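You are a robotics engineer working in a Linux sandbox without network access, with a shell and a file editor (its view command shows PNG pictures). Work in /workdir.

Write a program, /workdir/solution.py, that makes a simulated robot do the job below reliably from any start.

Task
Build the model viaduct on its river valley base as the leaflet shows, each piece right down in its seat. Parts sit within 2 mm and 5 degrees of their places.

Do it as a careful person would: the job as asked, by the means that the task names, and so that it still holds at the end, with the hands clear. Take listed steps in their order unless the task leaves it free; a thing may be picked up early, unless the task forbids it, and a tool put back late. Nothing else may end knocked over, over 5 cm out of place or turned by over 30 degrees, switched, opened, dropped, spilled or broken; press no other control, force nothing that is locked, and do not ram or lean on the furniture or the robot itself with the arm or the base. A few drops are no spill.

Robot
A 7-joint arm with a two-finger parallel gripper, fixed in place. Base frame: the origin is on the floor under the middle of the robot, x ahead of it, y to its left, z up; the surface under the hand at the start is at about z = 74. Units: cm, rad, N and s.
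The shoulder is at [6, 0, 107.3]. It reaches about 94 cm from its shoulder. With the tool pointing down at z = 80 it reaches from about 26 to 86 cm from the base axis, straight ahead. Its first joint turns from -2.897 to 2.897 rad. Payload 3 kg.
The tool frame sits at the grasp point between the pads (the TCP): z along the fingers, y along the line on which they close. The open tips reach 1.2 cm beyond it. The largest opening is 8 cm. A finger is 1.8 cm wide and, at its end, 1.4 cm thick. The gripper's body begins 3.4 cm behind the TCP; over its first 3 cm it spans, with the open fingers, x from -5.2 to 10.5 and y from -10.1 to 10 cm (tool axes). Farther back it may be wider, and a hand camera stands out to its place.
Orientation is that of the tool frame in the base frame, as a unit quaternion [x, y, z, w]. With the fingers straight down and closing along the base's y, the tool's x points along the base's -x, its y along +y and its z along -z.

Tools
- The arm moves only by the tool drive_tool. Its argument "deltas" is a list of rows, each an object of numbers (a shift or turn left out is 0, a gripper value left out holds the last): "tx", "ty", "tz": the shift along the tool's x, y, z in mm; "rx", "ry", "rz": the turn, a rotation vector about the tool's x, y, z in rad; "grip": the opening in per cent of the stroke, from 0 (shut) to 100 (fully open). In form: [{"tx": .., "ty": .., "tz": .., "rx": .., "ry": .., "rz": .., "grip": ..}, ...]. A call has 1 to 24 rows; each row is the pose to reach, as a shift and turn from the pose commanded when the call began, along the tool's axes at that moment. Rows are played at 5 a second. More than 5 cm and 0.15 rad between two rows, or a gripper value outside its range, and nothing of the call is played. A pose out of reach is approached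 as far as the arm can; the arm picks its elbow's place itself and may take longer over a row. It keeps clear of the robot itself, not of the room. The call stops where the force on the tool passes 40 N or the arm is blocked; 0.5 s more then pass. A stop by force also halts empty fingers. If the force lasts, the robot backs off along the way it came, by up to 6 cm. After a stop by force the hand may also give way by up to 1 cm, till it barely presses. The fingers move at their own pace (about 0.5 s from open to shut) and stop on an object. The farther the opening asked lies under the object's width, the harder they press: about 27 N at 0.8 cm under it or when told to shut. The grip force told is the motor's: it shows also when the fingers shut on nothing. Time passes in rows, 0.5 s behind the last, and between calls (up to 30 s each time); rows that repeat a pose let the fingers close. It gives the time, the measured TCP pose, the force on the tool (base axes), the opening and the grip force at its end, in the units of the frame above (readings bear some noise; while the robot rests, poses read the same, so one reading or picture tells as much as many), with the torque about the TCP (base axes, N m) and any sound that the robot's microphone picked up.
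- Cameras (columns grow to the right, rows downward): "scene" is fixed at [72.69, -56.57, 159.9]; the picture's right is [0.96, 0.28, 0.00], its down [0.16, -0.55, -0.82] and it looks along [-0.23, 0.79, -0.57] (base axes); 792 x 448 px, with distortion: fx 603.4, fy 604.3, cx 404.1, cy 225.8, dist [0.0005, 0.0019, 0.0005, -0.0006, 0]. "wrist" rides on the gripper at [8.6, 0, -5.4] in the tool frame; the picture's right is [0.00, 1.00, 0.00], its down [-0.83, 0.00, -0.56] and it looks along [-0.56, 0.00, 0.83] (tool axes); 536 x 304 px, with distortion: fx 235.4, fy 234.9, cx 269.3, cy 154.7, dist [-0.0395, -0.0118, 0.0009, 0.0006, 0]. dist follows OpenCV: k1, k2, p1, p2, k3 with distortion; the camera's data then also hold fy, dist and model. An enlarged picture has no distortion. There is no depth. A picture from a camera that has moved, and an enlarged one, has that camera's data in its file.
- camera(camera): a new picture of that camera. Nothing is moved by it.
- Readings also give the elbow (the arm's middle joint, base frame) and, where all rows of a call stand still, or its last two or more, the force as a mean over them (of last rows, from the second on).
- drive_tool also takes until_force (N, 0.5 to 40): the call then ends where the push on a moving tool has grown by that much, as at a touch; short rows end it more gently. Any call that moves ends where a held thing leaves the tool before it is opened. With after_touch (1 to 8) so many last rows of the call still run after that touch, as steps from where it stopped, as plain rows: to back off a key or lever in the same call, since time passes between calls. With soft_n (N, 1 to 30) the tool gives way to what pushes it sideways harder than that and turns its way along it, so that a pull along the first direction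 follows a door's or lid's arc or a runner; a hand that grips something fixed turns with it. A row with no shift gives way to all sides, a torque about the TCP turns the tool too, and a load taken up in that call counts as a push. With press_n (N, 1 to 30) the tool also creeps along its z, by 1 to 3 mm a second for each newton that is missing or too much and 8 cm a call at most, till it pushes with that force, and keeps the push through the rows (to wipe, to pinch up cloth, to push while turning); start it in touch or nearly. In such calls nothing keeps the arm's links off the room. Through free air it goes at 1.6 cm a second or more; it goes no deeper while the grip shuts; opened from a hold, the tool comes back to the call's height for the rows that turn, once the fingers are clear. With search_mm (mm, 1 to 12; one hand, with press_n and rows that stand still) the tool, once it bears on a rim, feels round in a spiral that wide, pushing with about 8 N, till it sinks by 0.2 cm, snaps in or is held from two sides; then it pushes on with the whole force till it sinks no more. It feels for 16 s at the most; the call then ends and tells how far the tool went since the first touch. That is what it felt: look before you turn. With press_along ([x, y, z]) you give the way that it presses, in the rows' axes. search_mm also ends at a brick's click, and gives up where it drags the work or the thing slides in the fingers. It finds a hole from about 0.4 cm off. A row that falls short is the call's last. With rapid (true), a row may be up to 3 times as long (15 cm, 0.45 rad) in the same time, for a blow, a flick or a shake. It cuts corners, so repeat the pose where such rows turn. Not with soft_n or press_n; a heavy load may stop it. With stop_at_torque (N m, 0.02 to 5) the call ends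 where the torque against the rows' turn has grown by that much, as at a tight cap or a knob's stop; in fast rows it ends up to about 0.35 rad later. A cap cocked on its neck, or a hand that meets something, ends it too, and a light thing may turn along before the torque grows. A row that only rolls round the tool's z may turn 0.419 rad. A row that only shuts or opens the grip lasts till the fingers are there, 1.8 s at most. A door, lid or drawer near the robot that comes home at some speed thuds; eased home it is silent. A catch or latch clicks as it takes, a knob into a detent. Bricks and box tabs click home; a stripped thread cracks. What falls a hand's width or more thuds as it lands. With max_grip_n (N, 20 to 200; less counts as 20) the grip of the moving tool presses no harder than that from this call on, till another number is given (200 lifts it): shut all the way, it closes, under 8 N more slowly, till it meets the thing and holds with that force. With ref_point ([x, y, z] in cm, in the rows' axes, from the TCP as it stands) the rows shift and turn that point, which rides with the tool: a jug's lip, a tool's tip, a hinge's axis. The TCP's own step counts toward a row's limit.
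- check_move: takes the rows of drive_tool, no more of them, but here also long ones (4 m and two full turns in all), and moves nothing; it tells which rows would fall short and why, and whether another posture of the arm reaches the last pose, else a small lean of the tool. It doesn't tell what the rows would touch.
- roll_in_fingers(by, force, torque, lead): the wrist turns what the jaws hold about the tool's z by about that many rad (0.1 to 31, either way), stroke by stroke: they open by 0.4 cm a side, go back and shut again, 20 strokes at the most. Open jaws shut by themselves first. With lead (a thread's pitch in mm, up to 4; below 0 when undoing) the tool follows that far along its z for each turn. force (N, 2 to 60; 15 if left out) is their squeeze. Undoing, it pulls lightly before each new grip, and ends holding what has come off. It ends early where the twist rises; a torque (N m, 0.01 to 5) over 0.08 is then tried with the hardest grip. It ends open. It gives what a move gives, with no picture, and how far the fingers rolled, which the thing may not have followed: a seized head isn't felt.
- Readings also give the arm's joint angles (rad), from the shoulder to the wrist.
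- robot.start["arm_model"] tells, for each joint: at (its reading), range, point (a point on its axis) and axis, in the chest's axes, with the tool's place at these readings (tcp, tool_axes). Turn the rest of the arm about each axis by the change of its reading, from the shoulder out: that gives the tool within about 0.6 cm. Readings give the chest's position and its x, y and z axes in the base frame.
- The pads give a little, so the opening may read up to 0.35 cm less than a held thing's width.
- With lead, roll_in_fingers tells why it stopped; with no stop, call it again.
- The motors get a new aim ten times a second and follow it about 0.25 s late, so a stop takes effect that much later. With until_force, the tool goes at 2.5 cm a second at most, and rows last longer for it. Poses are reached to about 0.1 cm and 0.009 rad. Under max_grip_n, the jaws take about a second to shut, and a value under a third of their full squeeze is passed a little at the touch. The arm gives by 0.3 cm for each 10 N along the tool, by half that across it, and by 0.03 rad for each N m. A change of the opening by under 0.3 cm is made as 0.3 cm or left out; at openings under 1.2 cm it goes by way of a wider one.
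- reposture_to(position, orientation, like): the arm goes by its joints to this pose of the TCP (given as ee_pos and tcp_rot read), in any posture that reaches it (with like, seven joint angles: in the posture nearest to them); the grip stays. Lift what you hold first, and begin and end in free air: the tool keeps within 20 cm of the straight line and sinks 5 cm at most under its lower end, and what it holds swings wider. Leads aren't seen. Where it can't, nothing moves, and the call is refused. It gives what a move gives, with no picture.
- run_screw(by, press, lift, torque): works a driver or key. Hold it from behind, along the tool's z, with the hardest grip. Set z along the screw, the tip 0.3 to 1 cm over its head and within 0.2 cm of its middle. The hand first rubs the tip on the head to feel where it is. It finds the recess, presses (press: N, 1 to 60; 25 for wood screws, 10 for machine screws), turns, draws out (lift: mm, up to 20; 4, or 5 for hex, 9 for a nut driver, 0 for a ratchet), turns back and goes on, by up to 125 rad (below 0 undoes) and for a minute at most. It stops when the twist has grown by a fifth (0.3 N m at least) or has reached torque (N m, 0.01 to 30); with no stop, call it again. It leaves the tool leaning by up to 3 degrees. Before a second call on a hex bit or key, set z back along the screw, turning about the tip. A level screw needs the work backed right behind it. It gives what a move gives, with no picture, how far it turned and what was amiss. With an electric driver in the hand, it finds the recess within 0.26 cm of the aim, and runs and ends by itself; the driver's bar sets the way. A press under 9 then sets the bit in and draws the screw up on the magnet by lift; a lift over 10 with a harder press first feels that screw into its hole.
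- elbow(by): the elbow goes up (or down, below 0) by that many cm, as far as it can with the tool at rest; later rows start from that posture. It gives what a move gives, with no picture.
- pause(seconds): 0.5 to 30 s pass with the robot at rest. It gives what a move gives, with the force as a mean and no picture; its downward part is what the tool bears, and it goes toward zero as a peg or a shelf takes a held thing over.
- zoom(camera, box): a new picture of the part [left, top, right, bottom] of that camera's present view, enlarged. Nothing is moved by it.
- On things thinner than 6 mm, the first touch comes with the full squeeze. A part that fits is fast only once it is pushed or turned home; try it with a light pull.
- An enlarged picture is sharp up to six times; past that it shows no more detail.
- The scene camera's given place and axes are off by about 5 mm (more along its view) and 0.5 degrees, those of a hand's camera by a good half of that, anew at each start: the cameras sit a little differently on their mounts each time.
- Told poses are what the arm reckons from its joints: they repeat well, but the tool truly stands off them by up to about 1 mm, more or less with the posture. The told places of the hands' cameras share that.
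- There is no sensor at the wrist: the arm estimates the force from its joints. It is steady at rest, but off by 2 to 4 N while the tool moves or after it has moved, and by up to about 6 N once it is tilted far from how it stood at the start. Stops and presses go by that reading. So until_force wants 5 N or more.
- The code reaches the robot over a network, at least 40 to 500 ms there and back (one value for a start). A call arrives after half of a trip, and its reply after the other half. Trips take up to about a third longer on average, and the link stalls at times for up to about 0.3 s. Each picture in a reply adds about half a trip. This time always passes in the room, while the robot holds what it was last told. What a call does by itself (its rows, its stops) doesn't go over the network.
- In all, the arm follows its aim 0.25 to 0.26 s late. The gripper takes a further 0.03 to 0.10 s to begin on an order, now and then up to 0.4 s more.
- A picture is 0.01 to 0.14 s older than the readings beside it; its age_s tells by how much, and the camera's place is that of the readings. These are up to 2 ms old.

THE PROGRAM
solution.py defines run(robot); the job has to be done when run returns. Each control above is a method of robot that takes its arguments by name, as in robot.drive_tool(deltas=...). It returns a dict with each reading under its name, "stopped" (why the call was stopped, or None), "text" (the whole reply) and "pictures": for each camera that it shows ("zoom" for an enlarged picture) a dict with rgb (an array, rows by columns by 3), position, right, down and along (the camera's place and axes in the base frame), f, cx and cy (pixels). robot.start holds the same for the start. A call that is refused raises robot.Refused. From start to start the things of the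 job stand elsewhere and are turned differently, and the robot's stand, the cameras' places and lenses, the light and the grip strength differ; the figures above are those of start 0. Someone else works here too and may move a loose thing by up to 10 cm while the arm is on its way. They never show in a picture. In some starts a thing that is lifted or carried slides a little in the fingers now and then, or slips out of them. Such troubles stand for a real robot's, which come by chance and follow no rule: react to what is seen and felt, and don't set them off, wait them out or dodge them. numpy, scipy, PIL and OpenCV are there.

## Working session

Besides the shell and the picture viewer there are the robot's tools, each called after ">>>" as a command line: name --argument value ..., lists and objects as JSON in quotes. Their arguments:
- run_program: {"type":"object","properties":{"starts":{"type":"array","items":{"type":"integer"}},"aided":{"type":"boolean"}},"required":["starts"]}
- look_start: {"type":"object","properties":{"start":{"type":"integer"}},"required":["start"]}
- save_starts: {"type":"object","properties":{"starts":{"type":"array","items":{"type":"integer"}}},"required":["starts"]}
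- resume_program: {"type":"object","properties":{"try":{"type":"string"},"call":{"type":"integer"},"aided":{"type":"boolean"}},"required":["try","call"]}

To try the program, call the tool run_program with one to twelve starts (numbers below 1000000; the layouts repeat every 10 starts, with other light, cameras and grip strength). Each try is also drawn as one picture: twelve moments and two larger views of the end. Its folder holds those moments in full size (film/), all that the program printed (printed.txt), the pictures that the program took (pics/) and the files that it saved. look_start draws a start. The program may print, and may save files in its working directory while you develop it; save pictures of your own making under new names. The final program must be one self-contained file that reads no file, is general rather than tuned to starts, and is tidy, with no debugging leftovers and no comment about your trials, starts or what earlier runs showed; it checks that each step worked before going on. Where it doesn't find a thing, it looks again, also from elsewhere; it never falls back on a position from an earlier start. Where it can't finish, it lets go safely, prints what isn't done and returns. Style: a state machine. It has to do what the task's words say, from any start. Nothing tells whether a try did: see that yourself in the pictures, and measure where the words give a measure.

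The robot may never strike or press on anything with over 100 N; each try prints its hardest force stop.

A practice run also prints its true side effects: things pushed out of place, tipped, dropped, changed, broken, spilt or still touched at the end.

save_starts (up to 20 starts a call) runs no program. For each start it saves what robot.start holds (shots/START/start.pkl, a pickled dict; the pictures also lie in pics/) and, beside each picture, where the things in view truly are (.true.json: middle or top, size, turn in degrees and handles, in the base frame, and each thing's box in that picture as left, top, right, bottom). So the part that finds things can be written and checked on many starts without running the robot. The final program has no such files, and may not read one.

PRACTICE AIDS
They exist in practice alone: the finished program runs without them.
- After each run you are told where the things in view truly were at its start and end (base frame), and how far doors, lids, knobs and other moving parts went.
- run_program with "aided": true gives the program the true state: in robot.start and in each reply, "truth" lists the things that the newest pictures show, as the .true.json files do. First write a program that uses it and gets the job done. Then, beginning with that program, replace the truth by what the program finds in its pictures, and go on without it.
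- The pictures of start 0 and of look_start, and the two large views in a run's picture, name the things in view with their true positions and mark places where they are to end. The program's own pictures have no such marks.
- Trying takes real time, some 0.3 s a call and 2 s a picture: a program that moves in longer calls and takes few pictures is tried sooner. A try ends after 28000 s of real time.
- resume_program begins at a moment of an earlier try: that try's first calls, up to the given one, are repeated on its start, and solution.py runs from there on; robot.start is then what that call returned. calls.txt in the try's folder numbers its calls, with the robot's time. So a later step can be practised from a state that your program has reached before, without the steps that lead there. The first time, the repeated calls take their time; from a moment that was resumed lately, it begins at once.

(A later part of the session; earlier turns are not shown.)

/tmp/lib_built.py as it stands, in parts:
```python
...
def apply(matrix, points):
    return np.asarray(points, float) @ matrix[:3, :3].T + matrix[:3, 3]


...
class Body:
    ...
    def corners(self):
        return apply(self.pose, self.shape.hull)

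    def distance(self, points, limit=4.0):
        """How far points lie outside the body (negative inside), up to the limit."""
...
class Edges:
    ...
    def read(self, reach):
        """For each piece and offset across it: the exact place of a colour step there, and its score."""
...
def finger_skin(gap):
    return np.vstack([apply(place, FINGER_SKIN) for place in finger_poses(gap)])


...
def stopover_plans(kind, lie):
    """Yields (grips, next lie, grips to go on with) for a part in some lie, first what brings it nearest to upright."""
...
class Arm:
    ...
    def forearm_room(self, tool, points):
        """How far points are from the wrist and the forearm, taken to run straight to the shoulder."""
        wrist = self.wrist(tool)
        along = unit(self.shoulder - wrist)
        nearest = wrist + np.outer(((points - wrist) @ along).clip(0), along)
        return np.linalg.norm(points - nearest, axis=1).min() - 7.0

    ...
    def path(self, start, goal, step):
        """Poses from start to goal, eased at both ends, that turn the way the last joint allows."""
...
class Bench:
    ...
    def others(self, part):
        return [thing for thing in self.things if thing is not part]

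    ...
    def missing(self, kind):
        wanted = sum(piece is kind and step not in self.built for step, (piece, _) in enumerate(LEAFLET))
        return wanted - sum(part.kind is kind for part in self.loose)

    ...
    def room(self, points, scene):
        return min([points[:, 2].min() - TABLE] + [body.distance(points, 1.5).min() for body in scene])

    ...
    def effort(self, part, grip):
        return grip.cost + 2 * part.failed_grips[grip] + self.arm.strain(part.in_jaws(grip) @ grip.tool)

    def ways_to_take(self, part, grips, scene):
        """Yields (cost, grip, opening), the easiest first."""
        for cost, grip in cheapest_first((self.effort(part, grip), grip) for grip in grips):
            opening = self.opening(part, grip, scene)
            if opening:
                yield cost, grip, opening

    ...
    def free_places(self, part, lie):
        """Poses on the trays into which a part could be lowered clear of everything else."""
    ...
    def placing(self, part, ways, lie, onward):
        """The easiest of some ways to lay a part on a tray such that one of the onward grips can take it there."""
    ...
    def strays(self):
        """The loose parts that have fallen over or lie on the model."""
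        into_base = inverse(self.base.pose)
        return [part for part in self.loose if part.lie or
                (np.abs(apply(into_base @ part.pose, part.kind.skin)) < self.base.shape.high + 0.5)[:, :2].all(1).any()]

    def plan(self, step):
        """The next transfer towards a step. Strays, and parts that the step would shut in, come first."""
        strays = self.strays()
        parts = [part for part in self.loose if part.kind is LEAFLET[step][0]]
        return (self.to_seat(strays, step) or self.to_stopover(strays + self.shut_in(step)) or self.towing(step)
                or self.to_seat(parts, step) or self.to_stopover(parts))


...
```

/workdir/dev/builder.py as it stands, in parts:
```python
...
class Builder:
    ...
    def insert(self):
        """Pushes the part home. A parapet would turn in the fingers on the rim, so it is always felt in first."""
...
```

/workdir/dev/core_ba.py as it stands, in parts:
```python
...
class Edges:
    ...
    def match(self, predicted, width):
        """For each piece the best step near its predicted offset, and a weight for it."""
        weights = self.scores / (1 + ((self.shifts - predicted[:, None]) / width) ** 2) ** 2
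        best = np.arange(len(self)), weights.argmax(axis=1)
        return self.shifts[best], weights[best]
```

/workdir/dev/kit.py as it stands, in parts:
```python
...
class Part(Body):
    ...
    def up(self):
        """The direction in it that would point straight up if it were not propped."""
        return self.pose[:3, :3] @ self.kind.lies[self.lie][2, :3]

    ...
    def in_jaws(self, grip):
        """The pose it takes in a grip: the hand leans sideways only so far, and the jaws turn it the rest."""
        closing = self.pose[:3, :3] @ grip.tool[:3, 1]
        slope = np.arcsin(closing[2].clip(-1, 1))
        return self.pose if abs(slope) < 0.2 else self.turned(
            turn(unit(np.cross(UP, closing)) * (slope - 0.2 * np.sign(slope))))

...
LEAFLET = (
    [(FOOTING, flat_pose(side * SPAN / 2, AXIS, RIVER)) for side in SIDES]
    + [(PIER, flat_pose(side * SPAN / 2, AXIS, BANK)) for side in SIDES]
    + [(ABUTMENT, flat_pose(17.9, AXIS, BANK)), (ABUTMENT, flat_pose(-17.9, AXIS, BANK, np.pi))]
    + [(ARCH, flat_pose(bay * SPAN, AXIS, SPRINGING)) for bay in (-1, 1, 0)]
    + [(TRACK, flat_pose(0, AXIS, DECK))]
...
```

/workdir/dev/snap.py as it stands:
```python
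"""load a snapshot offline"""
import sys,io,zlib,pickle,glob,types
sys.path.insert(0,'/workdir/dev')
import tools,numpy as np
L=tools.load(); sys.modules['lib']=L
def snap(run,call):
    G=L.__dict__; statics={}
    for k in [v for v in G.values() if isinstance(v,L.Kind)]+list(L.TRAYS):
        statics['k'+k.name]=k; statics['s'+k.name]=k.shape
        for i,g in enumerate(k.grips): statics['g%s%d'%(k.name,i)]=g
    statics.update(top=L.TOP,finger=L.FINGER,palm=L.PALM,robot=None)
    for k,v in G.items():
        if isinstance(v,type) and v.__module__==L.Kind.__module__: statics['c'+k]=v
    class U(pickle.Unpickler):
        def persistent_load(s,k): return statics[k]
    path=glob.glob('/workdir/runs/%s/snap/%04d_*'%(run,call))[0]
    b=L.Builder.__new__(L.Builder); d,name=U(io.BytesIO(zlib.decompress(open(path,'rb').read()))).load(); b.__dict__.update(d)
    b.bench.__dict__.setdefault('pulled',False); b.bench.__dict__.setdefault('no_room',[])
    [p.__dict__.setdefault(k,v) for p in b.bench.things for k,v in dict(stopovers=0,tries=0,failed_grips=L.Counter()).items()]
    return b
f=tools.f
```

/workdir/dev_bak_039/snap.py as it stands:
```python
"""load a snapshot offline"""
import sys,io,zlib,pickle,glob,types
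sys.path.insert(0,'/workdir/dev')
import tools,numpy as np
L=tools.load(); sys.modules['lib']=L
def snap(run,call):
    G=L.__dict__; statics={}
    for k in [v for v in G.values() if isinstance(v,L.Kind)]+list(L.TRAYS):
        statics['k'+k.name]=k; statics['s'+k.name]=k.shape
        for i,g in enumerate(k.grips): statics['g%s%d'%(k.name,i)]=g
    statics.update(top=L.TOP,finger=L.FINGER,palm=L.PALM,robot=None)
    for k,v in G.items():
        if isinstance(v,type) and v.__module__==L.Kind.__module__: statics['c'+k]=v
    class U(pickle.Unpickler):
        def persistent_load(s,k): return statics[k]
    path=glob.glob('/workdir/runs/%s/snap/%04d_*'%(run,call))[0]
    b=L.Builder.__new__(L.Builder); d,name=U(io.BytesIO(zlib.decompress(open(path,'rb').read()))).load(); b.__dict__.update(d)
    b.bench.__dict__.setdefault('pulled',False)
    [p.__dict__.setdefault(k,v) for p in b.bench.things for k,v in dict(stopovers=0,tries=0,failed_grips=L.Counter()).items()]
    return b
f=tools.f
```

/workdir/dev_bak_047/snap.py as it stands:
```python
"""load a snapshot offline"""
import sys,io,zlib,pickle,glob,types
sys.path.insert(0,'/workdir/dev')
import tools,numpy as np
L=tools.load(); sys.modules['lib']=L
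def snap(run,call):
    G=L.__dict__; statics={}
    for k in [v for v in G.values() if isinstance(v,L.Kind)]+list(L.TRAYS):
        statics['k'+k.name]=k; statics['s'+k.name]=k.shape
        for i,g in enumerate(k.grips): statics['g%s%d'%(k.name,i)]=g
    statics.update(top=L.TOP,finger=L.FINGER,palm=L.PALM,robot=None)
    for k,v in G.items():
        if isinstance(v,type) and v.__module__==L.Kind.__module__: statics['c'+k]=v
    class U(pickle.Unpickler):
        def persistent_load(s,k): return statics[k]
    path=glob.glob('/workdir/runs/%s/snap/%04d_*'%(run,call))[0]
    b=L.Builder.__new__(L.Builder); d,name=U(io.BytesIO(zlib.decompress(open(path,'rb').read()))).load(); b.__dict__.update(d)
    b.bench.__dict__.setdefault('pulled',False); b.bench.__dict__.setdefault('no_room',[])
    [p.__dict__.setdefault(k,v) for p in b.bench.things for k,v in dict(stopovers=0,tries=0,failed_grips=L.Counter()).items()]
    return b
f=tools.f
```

View /tmp/w.png

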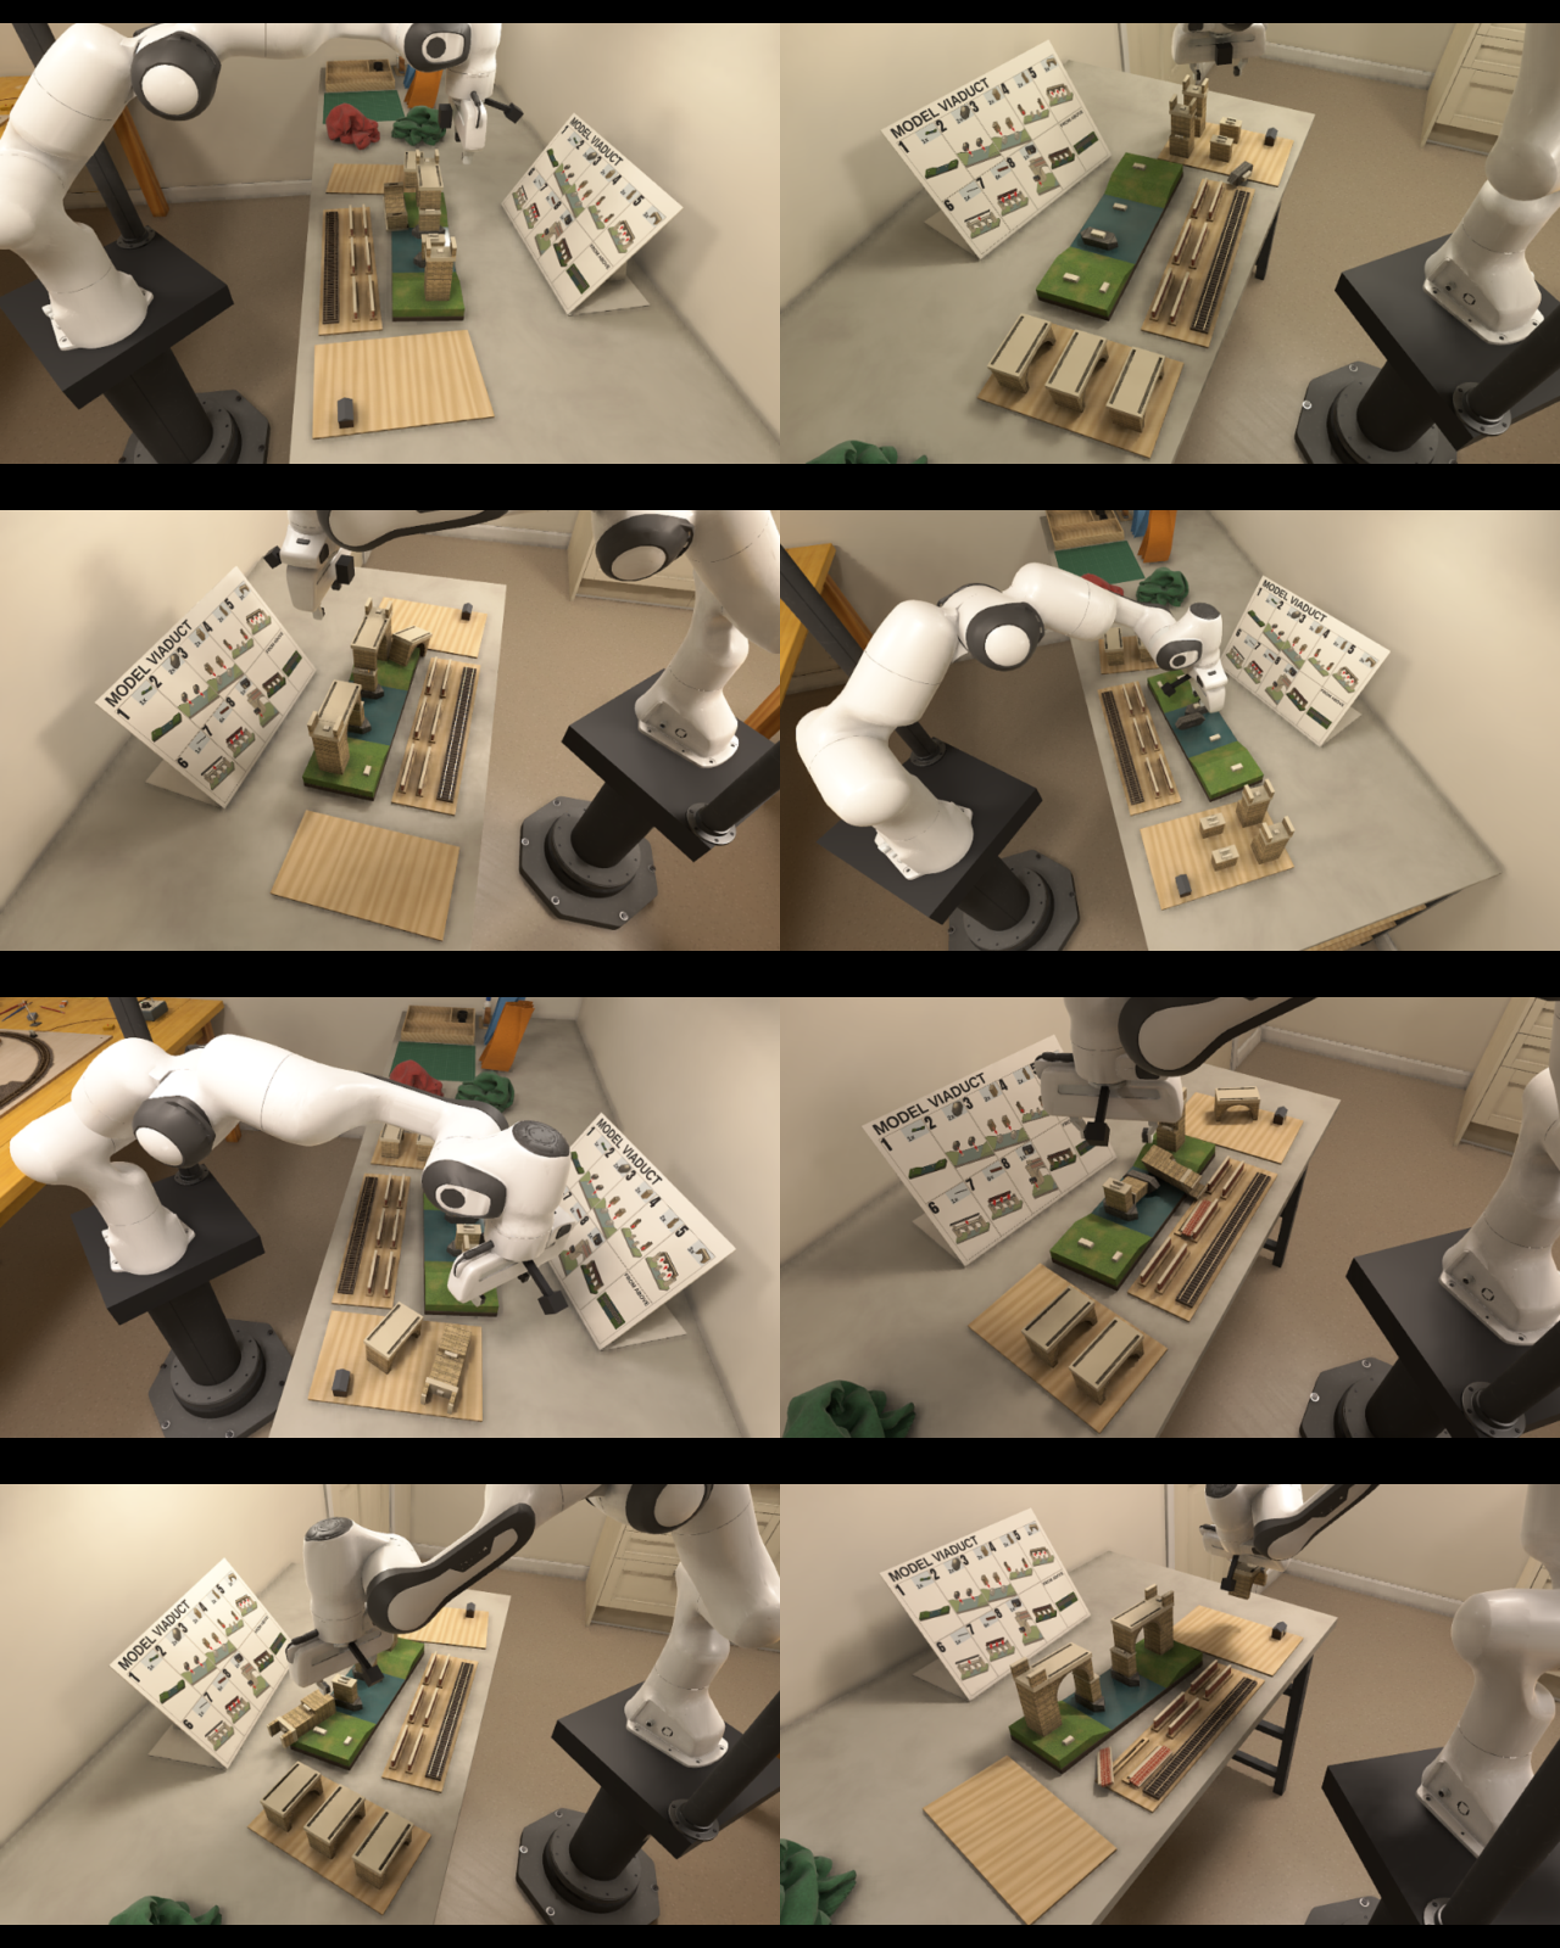

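```bash
cd /workdir; for s in 101 102 103 105 107 109 110; do echo $s $(ls runs/048_start$s/snap | grep select | tail -2); done; cat > /tmp/why.py <<'E'
import sys,glob,os,time
sys.path.insert(0,'/workdir/dev')
from snap import *
from itertools import islice
for s in sys.argv[1:]:
    run='048_start'+s if s.isdigit() else s
    call=int(sorted(x for x in os.listdir(f'/workdir/runs/{run}/snap') if 'select' in x)[-1][:4])
    b=snap(run,call); B=b.bench; step=B.next_step; kind=L.LEAFLET[step][0]
    print('==',run,call,'step',step,kind.name,'missing',[(k.name,B.missing(k)) for k in L.PIECES if B.missing(k)])
    for p in B.loose:
        if p.kind is kind or p in B.strays():
            print(' ',p.kind.name,f(p.middle,1),'lie',p.lie,'tilt %.0f'%np.degrees(np.arccos(min(1,p.up[2]))),'stopovers',p.stopovers)
            for grips,lie,onward in L.stopover_plans(p.kind,p.lie):
                eff=[g for g in grips if B.effort(p,g)<np.inf]
                ways=list(islice(B.ways_to_take(p,grips,B.others(p)),6))
                pl=list(B.free_places(p,lie))
                t=B.placing(p,ways,lie,onward)
                print('     to lie',lie,'grips',len(grips),'reach',len(eff),'ways',len(ways),'onward',len(onward),'places',len(pl),'OK' if t else '-')
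    t=B.plan(step); print('  plan',t and t.part.kind.name)
E
python3 /tmp/why.py 101 102 103 105 107 109 110
```

```text
101 0238_select.pkl 0248_select.pkl
102 0033_select.pkl 0049_select.pkl
103 0318_select.pkl 0328_select.pkl
105 0031_select.pkl 0049_select.pkl
107 0165_select.pkl 0182_select.pkl
109 0186_select.pkl 0196_select.pkl
110 0116_select.pkl 0132_select.pkl
== 048_start101 248 step 7 arch missing [('arch', 1)]
  arch [22.0 84.5 77.9] lie 0 tilt 0 stopovers 0
     to lie 0 grips 72 reach 14 ways 0 onward 2 places 604 -
     to lie 0 grips 136 reach 24 ways 0 onward 2 places 604 -
  plan None
== 048_start102 49 step 1 pier footing missing []
  pier footing [49.2 27.6 76.1] lie 1 tilt 6 stopovers 0
     to lie 0 grips 4 reach 0 ways 0 onward 2 places 88 -
     to lie 1 grips 142 reach 113 ways 0 onward 2 places 81 -
  plan None
== 048_start103 328 step 8 arch missing [('arch', 1)]
  plan None
== 048_start105 49 step 1 pier footing missing []
  pier footing [41.9 57.5 77.0] lie 1 tilt 0 stopovers 0
     to lie 0 grips 4 reach 3 ways 0 onward 2 places 88 -
     to lie 1 grips 142 reach 77 ways 0 onward 2 places 81 -
  plan None
== 048_start107 182 step 5 abutment missing []
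  abutment [70.6 33.3 76.9] lie 4 tilt 0 stopovers 0
     to lie 0 grips 32 reach 32 ways 0 onward 2 places 339 -
     to lie 4 grips 86 reach 85 ways 0 onward 3 places 9 -
  plan None
== 048_start109 196 step 5 abutment missing [('abutment', 1)]
  parapet [34.2 48.4 75.2] lie 2 tilt 21 stopovers 0
     to lie 0 grips 0 reach 0 ways 0 onward 2 places 341 -
     to lie 1 grips 4 reach 4 ways 0 onward 3 places 963 -
     to lie 5 grips 4 reach 4 ways 0 onward 3 places 963 -
     to lie 2 grips 46 reach 37 ways 0 onward 2 places 198 -
  plan None
== 048_start110 132 step 5 abutment missing []
  abutment [40.0 76.0 79.9] lie 4 tilt 0 stopovers 0
     to lie 0 grips 32 reach 0 ways 0 onward 2 places 500 -
     to lie 4 grips 86 reach 20 ways 0 onward 3 places 111 -
  plan None
```

```bash
cd /workdir; cat > /tmp/why2.py <<'E'
import sys,glob,os,time
sys.path.insert(0,'/workdir/dev')
from snap import *
from collections import Counter
def reason(B,part,grip,scene):
    tool = part.in_jaws(grip) @ grip.tool
    palm = L.apply(tool, L.PALM_SKIN)
    def who(pts,th):
        if pts[:,2].min()-L.TABLE<th: return 'table'
        return min(scene,key=lambda b:b.distance(pts,1.5).min()).kind.name
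    if B.room(palm, scene) < 0.6: return 'palm-'+who(palm,.6)
    if part.distance(palm).min() < 0.25: return 'palm-self'
    if B.arm.forearm_room(tool, np.vstack([body.corners for body in scene])) < 1.0: return 'forearm'
    p=L.apply(tool, L.finger_skin(grip.width))
    if B.room(p, scene) < 0.05: return 'shut-%s %.1f'%(who(p,.05),B.room(p,scene))
    r=[]
    for play in (1.8, 1.2, 0.7, 3.2):
        gap = min(grip.width + play, L.STROKE)
        fingers = L.apply(tool, L.finger_skin(gap))
        way_in = np.vstack([fingers + L.UP * height for height in (0, 1.5, 3)])
        if B.room(way_in, scene) <= 0.12: r.append('in-'+who(way_in,.12))
        elif part.distance(way_in, 0.5).min() <= 0.12: r.append('in-self')
        else: return 'ok'
    return r[2]
for s in sys.argv[1:]:
    run='048_start'+s if s.isdigit() else s
    call=int(sorted(x for x in os.listdir(f'/workdir/runs/{run}/snap') if 'select' in x)[-1][:4])
    b=snap(run,call); B=b.bench; step=B.next_step; kind=L.LEAFLET[step][0]
    print('==',run,[(p.kind.name[:4],f(p.middle,0)) for p in B.loose if p.kind not in (L.PARAPET,L.TRACK)])
    for p in B.loose:
        if p.kind is kind:
            print(' ',p.kind.name,f(p.middle,1),'lie',p.lie,'low',p.corners[:,2].min().round(2))
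            for grips,lie,onward in L.stopover_plans(p.kind,p.lie):
                print('    to',lie,Counter(reason(B,p,g,B.others(p)) for g in grips if B.effort(p,g)<np.inf).most_common(8))
E
python3 /tmp/why2.py 101 102 105 107 110
```

```text
== 048_start101 [('hut', '[60 15 76]'), ('arch', '[22 84 78]')]
  arch [22.0 84.5 77.9] lie 0 low 74.53
    to 0 [('palm-abutment', 14)]
    to 0 [('palm-abutment', 24)]
== 048_start102 [('pier', '[59 29 78]'), ('pier', '[64 24 78]'), ('abut', '[65 37 82]'), ('abut', '[72 31 82]'), ('hut', '[59 14 76]'), ('arch', '[6 69 78]'), ('arch', '[13 76 78]'), ('arch', '[20 84 78]'), ('pier', '[49 28 76]')]
  pier footing [49.2 27.6 76.1] lie 1 low 74.22
    to 0 []
    to 1 [('palm-pier', 80), ('palm-parapet', 25), ('palm-table', 8)]
== 048_start105 [('pier', '[61 31 78]'), ('pier', '[66 25 78]'), ('abut', '[67 39 82]'), ('abut', '[74 32 82]'), ('hut', '[61 16 76]'), ('arch', '[7 74 78]'), ('arch', '[15 80 78]'), ('arch', '[24 86 78]'), ('pier', '[42 58 77]')]
  pier footing [41.9 57.5 77.0] lie 1 low 75.43
    to 0 [('palm-base', 3)]
    to 1 [('shut-pier footing -0.9', 11), ('shut-pier footing -0.8', 9), ('palm-parapet', 9), ('shut-pier footing -0.4', 8), ('shut-pier footing -0.1', 8), ('shut-pier footing -0.7', 6), ('shut-pier footing -0.3', 6), ('shut-pier footing -1.0', 6)]
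== 048_start107 [('hut', '[61 16 76]'), ('arch', '[7 69 78]'), ('arch', '[60 29 78]'), ('arch', '[15 76 78]'), ('abut', '[71 33 77]')]
  abutment [70.6 33.3 76.9] lie 4 low 74.6
    to 0 [('palm-arch', 32)]
    to 4 [('palm-arch', 82), ('palm-base', 3)]
== 048_start110 [('hut', '[63 15 76]'), ('arch', '[5 74 78]'), ('arch', '[13 79 78]'), ('arch', '[22 84 78]'), ('abut', '[40 76 80]')]
  abutment [40.0 76.0 79.9] lie 4 low 77.62
    to 0 []
    to 4 [('palm-pier', 20)]
```

```bash
cd /workdir; python3 - <<'E'
import re,glob,numpy as np
for f in sorted(glob.glob('runs/04[38]_*/log.txt')):
    J=np.array([[float(x) for x in m.split()] for m in re.findall(r' J\[(.*?)\]',open(f).read())])
    t=open(f).read()
    if len(J): print(f[5:17],'J1 %.1f..%.1f J2 %.1f..%.1f J3 %.1f..%.1f J5 %.1f..%.1f'%(J[:,0].min(),J[:,0].max(),J[:,1].min(),J[:,1].max(),J[:,2].min(),J[:,2].max(),J[:,4].min(),J[:,4].max()),'seeks',t.count('\nSEEK'),'blocked',t.count('way is blocked'))
E
grep -n -E "^[A-Z]|J\[" runs/048_start108/log.txt | sed -n 95,190p | sed -E 's/\{.*\}//; s/F\[.*J/J/; s/\[built.*//' | cut -c1-130 | grep -E "J\[|SEEK" | awk 'NR%2==0'
```

```text
043_start112 J1 0.2..2.0 J2 -0.2..1.4 J3 -1.3..0.8 J5 -0.3..1.3 seeks 0 blocked 0
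043_start113 J1 0.0..1.7 J2 -0.2..1.4 J3 -0.6..0.8 J5 -0.5..0.3 seeks 1 blocked 0
043_start114 J1 0.2..1.8 J2 -0.2..1.2 J3 -0.7..0.3 J5 -0.3..0.9 seeks 0 blocked 0
043_start115 J1 -0.7..1.6 J2 -0.1..1.4 J3 -0.4..1.1 J5 -0.7..0.3 seeks 0 blocked 0
043_start116 J1 -0.9..1.6 J2 -0.3..1.4 J3 -0.4..1.3 J5 -0.9..0.3 seeks 0 blocked 0
043_start117 J1 -0.7..1.5 J2 -0.2..1.4 J3 -0.3..1.3 J5 -0.7..0.2 seeks 0 blocked 0
043_start118 J1 0.2..0.9 J2 -0.4..1.0 J3 -0.0..0.7 J5 -0.3..0.1 seeks 0 blocked 0
043_start119 J1 0.1..1.8 J2 -0.3..1.2 J3 -0.7..0.3 J5 -0.3..0.9 seeks 0 blocked 0
043_start120 J1 0.1..1.8 J2 -0.3..1.2 J3 -0.7..0.3 J5 -0.3..0.8 seeks 0 blocked 0
043_start121 J1 -0.1..1.7 J2 -0.4..1.4 J3 -0.6..0.7 J5 -0.7..0.4 seeks 0 blocked 0
043_start122 J1 0.4..2.4 J2 -0.3..1.4 J3 -1.3..0.7 J5 -0.2..1.4 seeks 1 blocked 0
043_start123 J1 0.5..1.9 J2 -0.5..1.3 J3 -0.8..0.3 J5 -0.4..1.3 seeks 0 blocked 0
048_start100 J1 -0.4..1.6 J2 -0.2..1.2 J3 -0.9..0.7 J5 -1.0..1.1 seeks 6 blocked 0
048_start101 J1 -0.0..1.7 J2 -0.2..1.3 J3 -0.4..1.0 J5 -0.7..0.3 seeks 9 blocked 0
048_start102 J1 0.2..0.9 J2 -0.1..1.0 J3 0.0..0.7 J5 -0.3..0.1 seeks 1 blocked 0
048_start103 J1 0.1..2.4 J2 -0.2..1.4 J3 -1.7..0.7 J5 -0.5..1.4 seeks 9 blocked 0
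048_start104 J1 0.5..2.3 J2 -0.2..1.2 J3 -0.9..0.7 J5 -0.6..1.0 seeks 6 blocked 0
048_start105 J1 0.8..1.6 J2 -0.4..0.9 J3 -0.5..0.1 J5 -0.2..0.5 seeks 1 blocked 0
048_start106 J1 -0.8..1.8 J2 -0.2..1.4 J3 -1.1..1.1 J5 -1.8..0.5 seeks 5 blocked 0
048_start107 J1 -0.2..1.4 J2 -0.1..1.3 J3 -0.6..0.6 J5 -0.2..1.4 seeks 2 blocked 0
048_start108 J1 0.3..2.9 J2 -1.6..1.3 J3 -2.3..0.6 J5 -1.6..1.1 seeks 6 blocked 3
048_start109 J1 -0.1..1.2 J2 -0.3..1.2 J3 -0.4..0.5 J5 -0.3..0.6 seeks 6 blocked 0
048_start110 J1 0.2..1.1 J2 -0.6..1.0 J3 -0.2..0.7 J5 -0.5..0.2 seeks 1 blocked 0
048_start111 J1 0.5..2.9 J2 -1.1..1.4 J3 -2.4..0.7 J5 -1.3..1.4 seeks 16 blocked 2
226:   #96 drive n=5  -> [50.64 24.95 80.60] yaw-74.0 lean21.1 J[1.2 0.5 -0.6 2.3 -0.1 0.6 -1.1]  
242:   #101 drive n=10  -> [51.22 22.95 76.70] yaw-73.8 lean33.4 J[0.3 0.5 0.1 2.2 1.1 0.6 -2.5]  
249:   #104 drive n=3  -> [51.25 23.06 78.21] yaw-73.8 lean33.3 J[0.3 0.5 0.1 2.3 1.0 0.6 -2.4]  
255:SEEK  
258:   #107 drive n=2  -> [50.37 23.13 95.00] yaw-97.7 lean32.3 J[1.5 0.3 -0.9 2.1 -0.2 1.1 -0.7]  
262:   #110 drive n=18  -> [47.50 14.29 95.97] yaw-107.7 lean0.3 J[1.1 -0.2 -0.8 2.6 -0.2 0.7 -0.8]  
277:   #114 drive n=24  -> [48.96 22.04 95.99] yaw-115.3 lean26.3 J[1.6 -0.3 -1.2 2.7 0.2 0.2 -0.9]  
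287:   #117 drive n=10  -> [51.01 20.43 76.64] yaw-92.6 lean33.5 J[2.5 -0.8 -2.3 2.5 -0.1 0.1 -1.5]  
296:   #120 drive n=3  -> [51.03 20.50 78.17] yaw-92.3 lean33.5 J[2.4 -0.8 -2.2 2.5 -0.1 0.1 -1.5]  
299:   #122 drive n=18  -> [49.44 23.17 81.39] yaw136.6 lean55.0 J[2.4 -1.0 -2.1 2.1 -0.0 1.0 1.0]  
305:   #125 drive n=3  -> [49.42 23.19 78.11] yaw136.9 lean55.0 J[2.4 -1.1 -2.2 2.0 -0.1 1.0 1.0]  
311:   #127 drive n=2  -> [49.39 23.19 77.76] yaw136.6 lean55.0 J[2.4 -1.1 -2.2 2.0 -0.1 1.0 1.0]  
319:   #131 drive n=24  -> [48.86 23.70 84.79] yaw-136.3 lean1.6 J[2.4 -0.7 -2.0 2.3 -0.9 0.8 0.4]  
329:   #134 drive n=3  -> [48.94 23.66 78.49] yaw-133.6 lean0.1 J[2.6 -0.8 -2.2 2.3 -1.1 0.7 0.4]  
336:   #137 drive n=3  -> [48.92 23.58 80.01] yaw-133.7 lean0.1 J[2.5 -0.7 -2.1 2.3 -1.1 0.7 0.4]  
340:   #139 drive n=10  -> [45.17 46.47 88.39] yaw-133.4 lean0.1 J[2.9 -1.5 -1.6 1.9 -1.5 1.5 0.8]  
346:   #141 drive n=8  -> [45.13 46.46 89.91] yaw-133.4 lean0.1 J[2.9 -1.4 -1.6 1.9 -1.4 1.5 0.8]  
352:   #143 drive n=3  -> [45.24 46.54 91.46] yaw-133.8 lean0.1 J[2.9 -1.4 -1.6 1.9 -1.4 1.5 0.8]  
356:   #145 drive n=10  -> [45.31 46.63 91.43] yaw-133.8 lean0.1 J[2.9 -1.4 -1.6 1.9 -1.4 1.5 0.8]  
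364:   #147 drive n=10  -> [48.77 23.71 81.53] yaw-133.8 lean0.1 J[2.2 -1.4 -1.7 2.3 -1.6 1.3 0.6]  
370:   #150 drive n=3  -> [48.90 23.70 78.84] yaw-133.8 lean0.3 J[2.2 -1.4 -1.8 2.3 -1.6 1.3 0.6]  
376:   #152 drive n=2  -> [48.94 23.66 78.52] yaw-133.8 lean0.3 J[2.2 -1.4 -1.8 2.3 -1.6 1.3 0.6]  
384:   #156 drive n=11  -> [48.95 23.78 108.03] yaw-133.8 lean0.3 J[2.2 -1.2 -1.2 2.1 -1.1 1.7 0.5]  
388:   #158 repos n=0  -> [19.33 38.24 101.68] yaw180.0 lean0.3 J[1.2 -0.4 0.0 2.6 0.0 0.9 1.2]  
391:   #160 drive n=2  -> [19.34 38.22 101.69] yaw-179.9 lean0.3 J[1.2 -0.4 0.0 2.6 0.0 0.9 1.2]  
395:   #163 drive n=12  -> [42.35 44.40 101.02] yaw-57.8 lean12.2 J[0.8 0.1 0.0 2.1 0.3 0.9 -1.5]  
399:   #167 drive n=18  -> [39.11 50.44 101.02] yaw152.2 lean0.1 J[1.2 0.2 -0.2 1.9 0.0 1.0 1.4]  
403:   #171 drive n=19  -> [63.72 15.80 101.03] yaw-92.6 lean0.1 J[1.0 0.3 -0.7 2.0 0.2 1.0 -1.4]  
427:   #175 drive n=3  -> [48.87 23.69 78.50] yaw-133.7 lean0.2 J[1.0 0.5 -0.4 2.4 0.5 0.4 -0.7]  
433:   #178 drive n=3  -> [48.90 23.72 80.02] yaw-133.7 lean0.3 J[1.0 0.4 -0.5 2.4 0.5 0.4 -0.6]  
440:   #182 drive n=2  -> [42.11 63.24 82.97] yaw-133.0 lean0.2 J[1.3 0.9 -0.4 1.4 0.4 0.9 0.0]  
```

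```bash
cd /workdir; cat dev/core.py
```

```text
from collections import Counter
from functools import lru_cache
from itertools import chain, islice, product

import numpy as np
import cv2
from numpy.lib.stride_tricks import sliding_window_view
from numpy.linalg import inv as inverse
from scipy.linalg import eigh
from scipy.ndimage import gaussian_filter1d, grey_dilation
from scipy.spatial import ConvexHull
from scipy.spatial.transform import Rotation

# ---------------------------------------------------------------- rigid motions

UP = np.array([0.0, 0.0, 1.0])


def pose(position=(0, 0, 0), rotation=None):
    matrix = np.eye(4)
    matrix[:3, 3] = position
    if rotation is not None:
        matrix[:3, :3] = rotation
    return matrix


def turn(vector):
    return Rotation.from_rotvec(vector).as_matrix()


def turn_vector(rotation):
    return Rotation.from_matrix(rotation).as_rotvec()


def turn_onto(source, target):
    return Rotation.align_vectors([target], [source])[0].as_matrix()


def flat_pose(x, y, z, yaw=0.0):
    return pose((x, y, z), turn(UP * yaw))


def apply(matrix, points):
    return np.asarray(points, float) @ matrix[:3, :3].T + matrix[:3, 3]


def twist_pose(twist):
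    return pose(twist[:3], turn(twist[3:]))


def pose_twist(matrix):
    return np.r_[matrix[:3, 3], turn_vector(matrix[:3, :3])]


def yaw_of(matrix):
    return np.arctan2(matrix[1, 0], matrix[0, 0])


def offset(first, second, points=((0, 0, 0), (5, 0, 0), (0, 5, 0)), axes=3):
    """How far apart two poses put the same points, at most. With two axes, height does not count."""
    return np.linalg.norm((apply(first, points) - apply(second, points))[:, :axes], axis=1).max()


def unit(vector):
    return np.asarray(vector, float) / max(np.linalg.norm(vector), 1e-9)


# ---------------------------------------------------------------- shapes

COLOURS = {
    "pale": (195, 170, 128), "stone": (152, 123, 82), "granite": (105, 92, 73), "slate": (81, 71, 60),
    "timber": (105, 80, 53), "door": (255, 214, 150), "glass": (200, 195, 164), "brick": (120, 74, 49),
    "grass": (104, 112, 53), "water": (78, 91, 76), "soil": (70, 54, 38), "wood": (174, 139, 92),
    "table": (174, 153, 124), "ballast": (100, 81, 60), "rail": (232, 201, 151),
    "slot": (77, 66, 47), "rubber": (65, 58, 46), "metal": (200, 178, 149),
}
MATERIALS = list(COLOURS)


class Shape:
    """A union of convex solids, each given as (corner points, material)."""

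    def __init__(self, solids):
        self.points = np.vstack([points for points, _ in solids])
        self.faces, normals, materials, edges, buried, first = [], [], [], [], [], 0
        hulls = [ConvexHull(points) for points, _ in solids]
        self.bounds = [hull.equations for hull in hulls]
        self.centroid = np.average([hull.points.mean(axis=0) for hull in hulls], 0, [hull.volume for hull in hulls])
        for (points, material), planes in zip(solids, self.bounds):
            owners = {}
            for index in np.unique(np.round(planes, 4) + 0.0, axis=0, return_index=True)[1]:
                normal, offset = planes[index, :3], planes[index, 3]
                ring = np.flatnonzero(np.abs(points @ normal + offset) < 1e-4)
                spokes = points[ring] - points[ring].mean(axis=0)
                ring = ring[np.argsort(np.arctan2(np.cross(spokes[0], spokes) @ normal, spokes @ spokes[0]))] + first
                for ends in zip(ring, np.roll(ring, 1)):
                    owners.setdefault(tuple(sorted(ends)), []).append(len(self.faces))
                skin = self.points[ring] * 0.99 + self.points[ring].mean(axis=0) * 0.01 + normal * 1e-3
                buried.append(any((skin @ other[:, :3].T + other[:, 3] < 1e-4).all() for other in self.bounds))
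                self.faces.append(ring)
                normals.append(normal)
                materials.append(MATERIALS.index(material))
            edges += [ends + tuple(faces) for ends, faces in owners.items() if len(faces) == 2]
            first += len(points)
        self.normals, self.materials, self.edges = np.array(normals), np.array(materials), np.array(edges)
        self.exposed = ~np.array(buried)
        self.edges = self.edges[self.exposed[self.edges[:, 2:]].any(axis=1)]
        self.anchors = np.array([ring[0] for ring in self.faces])
        self.low, self.high = self.points.min(axis=0), self.points.max(axis=0)
        self.centre = (self.low + self.high) / 2
        self.hull = self.points[ConvexHull(self.points).vertices]
        self.radius = np.linalg.norm(self.hull - self.centre, axis=1).max()

    def rests(self, steadiness):
        """Yields the poses in which the shape lies on level ground, its weight over the origin, and takes some tilt."""
        for normal in np.unique(np.round(ConvexHull(self.hull).equations[:, :3], 4) + 0.0, axis=0):
            lying = pose(rotation=turn_onto(normal, -UP)) @ pose(-self.centroid)
            corners = apply(lying, self.hull)
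            height = -corners[:, 2].min()
            if ConvexHull(corners[corners[:, 2] < 0.03 - height, :2]).equations[:, 2].max() < -steadiness * height:
                yield pose(UP * height) @ lying

    def skin(self, spacing):
        """Points that cover the outer faces."""
        points = []
        for face in np.flatnonzero(self.exposed):
            ring = self.points[self.faces[face]]
            for b, c in zip(ring[1:], ring[2:]):
                count = int(np.linalg.norm([b - ring[0], c - ring[0], c - b], axis=1).max() / spacing) + 1
                i, j = np.tril_indices(count + 1)
                points.append(ring[0] + np.outer(i - j, b - ring[0]) / count + np.outer(j, c - ring[0]) / count)
        points = np.vstack([self.hull] + points)
        kept = np.unique(np.round(points / spacing), axis=0, return_index=True)[1]
        return np.vstack([self.hull, points[kept]])


class Body:
    def __init__(self, shape, place):
        self.shape, self.pose = shape, place

    @property
    def middle(self):
        return apply(self.pose, self.shape.centre)

    @property
    def corners(self):
        return apply(self.pose, self.shape.hull)

    def distance(self, points, limit=4.0):
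        """How far points lie outside the body (negative inside), up to the limit."""
        local = apply(inverse(self.pose), points)
        result = np.full(len(local), limit)
        near = np.flatnonzero(((local > self.shape.low - limit) & (local < self.shape.high + limit)).all(axis=1))
        for planes in self.shape.bounds if len(near) else ():
            result[near] = np.minimum(result[near], (local[near] @ planes[:, :3].T + planes[:, 3]).max(axis=1))
        return result


def loft(*levels):
    """Corners of stacked rectangles, each (middle x, middle y, length, width, z)."""
    return np.array([(x + i * dx / 2, y + j * dy / 2, z)
                     for x, y, dx, dy, z in levels for i in (-1, 1) for j in (-1, 1)], float)


def block(x, y, dx, dy, bottom, top):
    return loft((x, y, dx, dy, bottom), (x, y, dx, dy, top))


def peg(x, y, dx, dy, bottom, height, bevel):
    top = bottom + height
    return loft((x, y, dx, dy, bottom), (x, y, dx, dy, top - bevel), (x, y, dx - 2 * bevel, dy - 2 * bevel, top))


def extrude(outline, axis, start, end):
    return np.array([np.insert(np.array(corner, float), axis, level) for corner in outline for level in (start, end)])


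# ---------------------------------------------------------------- pictures

GAMMA = 2.2
FEATURE_MIX = np.array([[0.33, 2.2, 0.6], [0.45, -2.2, 0.6], [0.22, 0.0, -1.2]])


def features(rgb):
    """Log brightness and two stressed log colour ratios: their steps ignore exposure and colour cast."""
    return np.log(np.maximum(rgb, 0) + 14.0) @ FEATURE_MIX


ALBEDO = features(np.array(list(COLOURS.values())))
TOP_LIGHT, FRONT_LIGHT = np.array([0.0, -0.04, -0.06]), np.array([0.43, 0.03, 0.02])


class View:
    """An undistorted picture and its camera. `screens` are the fingers, where they hide part of it."""

    def __init__(self, rgb, focal, centre, camera):
        self.rgb = rgb.astype(np.float32)
        self.height, self.width = rgb.shape[:2]
        self.f, self.centre, self.pose = focal, np.array(centre, float), camera
        self.screens = []

    def local(self, points):
        return (points - self.pose[:3, 3]) @ self.pose[:3, :3]

    def pixels(self, local):
        return local[..., :2] / np.maximum(local[..., 2:], 0.5) * self.f + self.centre

    def project(self, points):
        return self.pixels(self.local(points))

    def inside(self, pixels, margin=0):
        return ((pixels >= margin) & (pixels <= np.array([self.width, self.height]) - 1 - margin)).all(axis=-1)

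    def crop(self, ends):
        """Cuts line segments down to their parts in the picture; those outside shrink to points."""
        corners = self.rays(np.array([(0, 0), (1, 0), (1, 1), (0, 1)]) * (self.width - 1.0, self.height - 1.0))
        first, last = (self.local(ends) @ np.cross(corners, np.roll(corners, -1, axis=0)).T).transpose(1, 0, 2)
        crossing = first / np.where(first == last, 1e-9, first - last)
        enter = np.where(first < 0, np.where(last < 0, 1, crossing), 0).max(axis=1)
        leave = np.maximum(np.where(last < 0, crossing.clip(0, 1), 1).min(axis=1), enter)
        return ends[:, :1] + np.column_stack([enter, leave])[..., None] * np.diff(ends, axis=1)

    def rays(self, pixels):
        return np.concatenate([(pixels - self.centre) / self.f, np.ones_like(pixels[..., :1])], axis=-1)


def sample(image, pixels):
    """Bilinear values of an image at a two-dimensional array of pixel positions."""
    return cv2.remap(image, pixels.astype(np.float32), None, cv2.INTER_LINEAR, borderMode=cv2.BORDER_REPLICATE)


def clip_near(polygon, near=1.0):
    kept = []
    for a, b in zip(polygon, np.roll(polygon, -1, axis=0)):
        if a[2] >= near:
            kept.append(a)
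        if (a[2] >= near) != (b[2] >= near):
            kept.append(a + (b - a) * (near - a[2]) / (b[2] - a[2]))
    return np.array(kept)


class Rendering:
    """Which face of which body each pixel of a view should show. Face 0 is the backdrop."""

    def __init__(self, view, bodies, backdrop="table"):
        self.view = view
        self.labels = np.zeros((view.height, view.width), np.int32)
        nearness = np.zeros(self.labels.shape, np.float32)
        across = ((np.arange(view.width) - view.centre[0]) / view.f).astype(np.float32)
        down = ((np.arange(view.height) - view.centre[1]) / view.f).astype(np.float32)[:, None]
        planes, normals, materials = [np.zeros((1, 3))], [UP[None]], [[MATERIALS.index(backdrop)]]
        self.first, count = {}, 1
        size = np.array([view.width, view.height])
        for body in list(bodies) + view.screens:
            shape = body.shape
            local = view.local(apply(body.pose, shape.points))
            pixels = view.pixels(local)
            normal = shape.normals @ body.pose[:3, :3].T
            facing = normal @ view.pose[:3, :3]
            offset = np.einsum("ij,ij->i", facing, local[shape.anchors])
            plane = facing / np.where(np.abs(offset) < 1e-6, 1e-6, offset)[:, None]
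            in_view = local[:, 2].max() > 1 and (pixels.max(axis=0) >= 0).all() and (pixels.min(axis=0) < size).all()
            for face in np.flatnonzero(shape.exposed & (offset < -0.05)) if in_view else ():
                ring = shape.faces[face]
                if local[ring, 2].max() <= 1:
                    continue
                outline = pixels[ring] if local[ring, 2].min() >= 1 else view.pixels(clip_near(local[ring]))
                x0, y0 = np.maximum(outline.min(axis=0), 0).astype(int)
                x1, y1 = np.minimum(outline.max(axis=0) + 2, size).astype(int)
                if x1 <= x0 or y1 <= y0:
                    continue
                mask = np.zeros((y1 - y0, x1 - x0), np.uint8)
                cv2.fillConvexPoly(mask, np.round((outline - (x0, y0)) * 16).astype(np.int32), 1, cv2.LINE_8, 4)
                a, b, c = plane[face].astype(np.float32)
                depth = np.minimum(a * across[x0:x1] + b * down[y0:y1] + c, 1 / max(local[ring, 2].min(), 1))
                nearer = (mask > 0) & (depth > nearness[y0:y1, x0:x1])
                nearness[y0:y1, x0:x1][nearer] = depth[nearer]
                self.labels[y0:y1, x0:x1][nearer] = count + face
            self.first[body] = count
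            count += len(shape.faces)
            planes.append(plane)
            normals.append(normal)
            materials.append(shape.materials)
        self.planes, self.normals, self.materials = np.vstack(planes), np.vstack(normals), np.concatenate(materials)
        facing = (-self.normals @ view.pose[:3, 2:3]).clip(0)
        self.features = ALBEDO[self.materials] + self.normals[:, 2:] * TOP_LIGHT + facing * FRONT_LIGHT

    def at(self, pixels):
        x, y = np.round(pixels).astype(int).transpose(pixels.ndim - 1, *range(pixels.ndim - 1))
        return self.labels[y.clip(0, self.view.height - 1), x.clip(0, self.view.width - 1)]
```

```bash
cd /workdir; python3 - <<'E'
import re,glob
for f in sorted(glob.glob('runs/*/log.txt')):
    t=open(f).read().split('\n')
    for i,l in enumerate(t):
        if 'SETBACK' in l and 'slipped out' in l and 'DROPPED' not in t[i-1] and not any('DROP' in x for x in t[max(0,i-6):i]):
            ap=[x for x in t[:i] if x.startswith('APPROACH')]
            se=[x for x in t[i:] if re.match(r'   search .*\]',x)]
            st=[x for x in t[:i] if re.match(r'[A-Z_]+  \[',x)]
            print(f[5:-8],l[15:30],'|',st[-1].split()[0] if st else '',re.sub(r'.*\] (.*) at (\[.*?\]).*',r'\1 \2',ap[-1]) if ap else '','->',re.sub(r'.*: ','',se[0])[:60] if se else None)
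E
```

```text
012_start2 part slipped ou | CARRY track step 9 [29.33 42.04 74.51] -> None
019_start31 hut slipped out | CARRY hut step 16 [60.11 15.28 74.56] -> [59.00 16.20 76.32]-35.2TILT88
019_start36 arch slipped ou | CARRY arch step 7 [60.19 30.30 74.63] -> [60.16 30.31 74.59]102.4
021_start44 abutment slippe | CARRY abutment step 5 [68.17 29.09 74.58] -> [68.09 28.79 74.59]-155.2
025_start40 arch slipped ou | CARRY arch step 8 [22.49 84.12 74.56] -> [23.89 81.77 74.55]120.9
030_start51 pier footing sl | CARRY pier footing step 1 [55.52 19.71 74.60] -> [52.16 29.77 77.51]-6.6TILT146
030_start56 pier footing sl | CARRY pier footing step 0 [49.96 24.86 74.60] -> [44.36 52.82 75.36]137.1
030_start56 arch slipped ou | CARRY arch step 7 [60.33 30.18 74.54] -> [61.29 27.16 74.00]132.7 [15.44 78.30 73.97]130.3 [61.07 18.
038_start67 abutment slippe | CARRY abutment step 4 [74.22 31.82 74.63] -> [63.20 27.96 73.99]135.0 [15.71 75.40 74.00]133.1 [63.27 19.
038_start69 abutment slippe | CARRY abutment step 5 [67.43 38.90 74.59] -> [70.28 38.74 76.34]-150.8TILT90
039_start70 arch slipped ou | CARRY arch step 7 [13.48 78.79 74.57] -> [11.54 77.64 77.14]-56.9TILT87
039_start70 arch slipped ou | CARRY arch step 8 [22.46 84.07 74.55] -> [63.85 26.63 73.98]141.1 [14.08 77.97 73.98]120.7 [25.09 48.
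039_start70 hut slipped out | CARRY hut step 16 [62.86 14.75 74.57] -> [63.85 26.63 73.98]141.1 [14.08 77.97 73.98]120.7 [25.09 48.
039_start89 pier footing sl | CARRY pier footing step 1 [56.93 20.99 74.59] -> None
039_start89 pier footing sl | CARRY pier footing step 1 [56.91 21.03 74.59] -> None
040_start104 pier footing sl | CARRY pier footing step 0 [52.34 21.66 74.61] -> [24.75 60.39 74.99]-47.3TILT90
040_start104 pier footing sl | CARRY pier footing step 0 [52.35 21.63 74.58] -> [24.75 60.39 74.99]-47.3TILT90
040_start106 arch slipped ou | CARRY arch step 7 [60.28 30.24 74.57] -> [30.58 44.96 74.44]134.8
040_start111 pier footing sl | CARRY pier footing step 0 [50.99 24.03 74.61] -> [35.72 48.26 75.78]135.2
043_start113 pier footing sl | CARRY pier footing step 1 [56.10 21.48 74.62] -> None
048_start103 pier footing sl | CARRY pier footing step 1 [56.13 21.52 74.58] -> [11.63 69.83 74.35]132.1
048_start103 arch slipped ou | CARRY arch step 8 [11.49 77.10 74.60] -> [17.21 72.00 77.17]53.7TILT87
048_start103 arch slipped ou | CARRY arch step 8 [56.23 25.72 74.58] -> None
048_start108 pier slipped ou | CARRY pier step None [50.46 25.55 75.83] -> [51.00 23.63 75.80]74.4TILT88
048_start109 pier footing sl | CARRY pier footing step 1 [56.86 21.08 74.56] -> [55.66 23.29 74.57]134.2
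```

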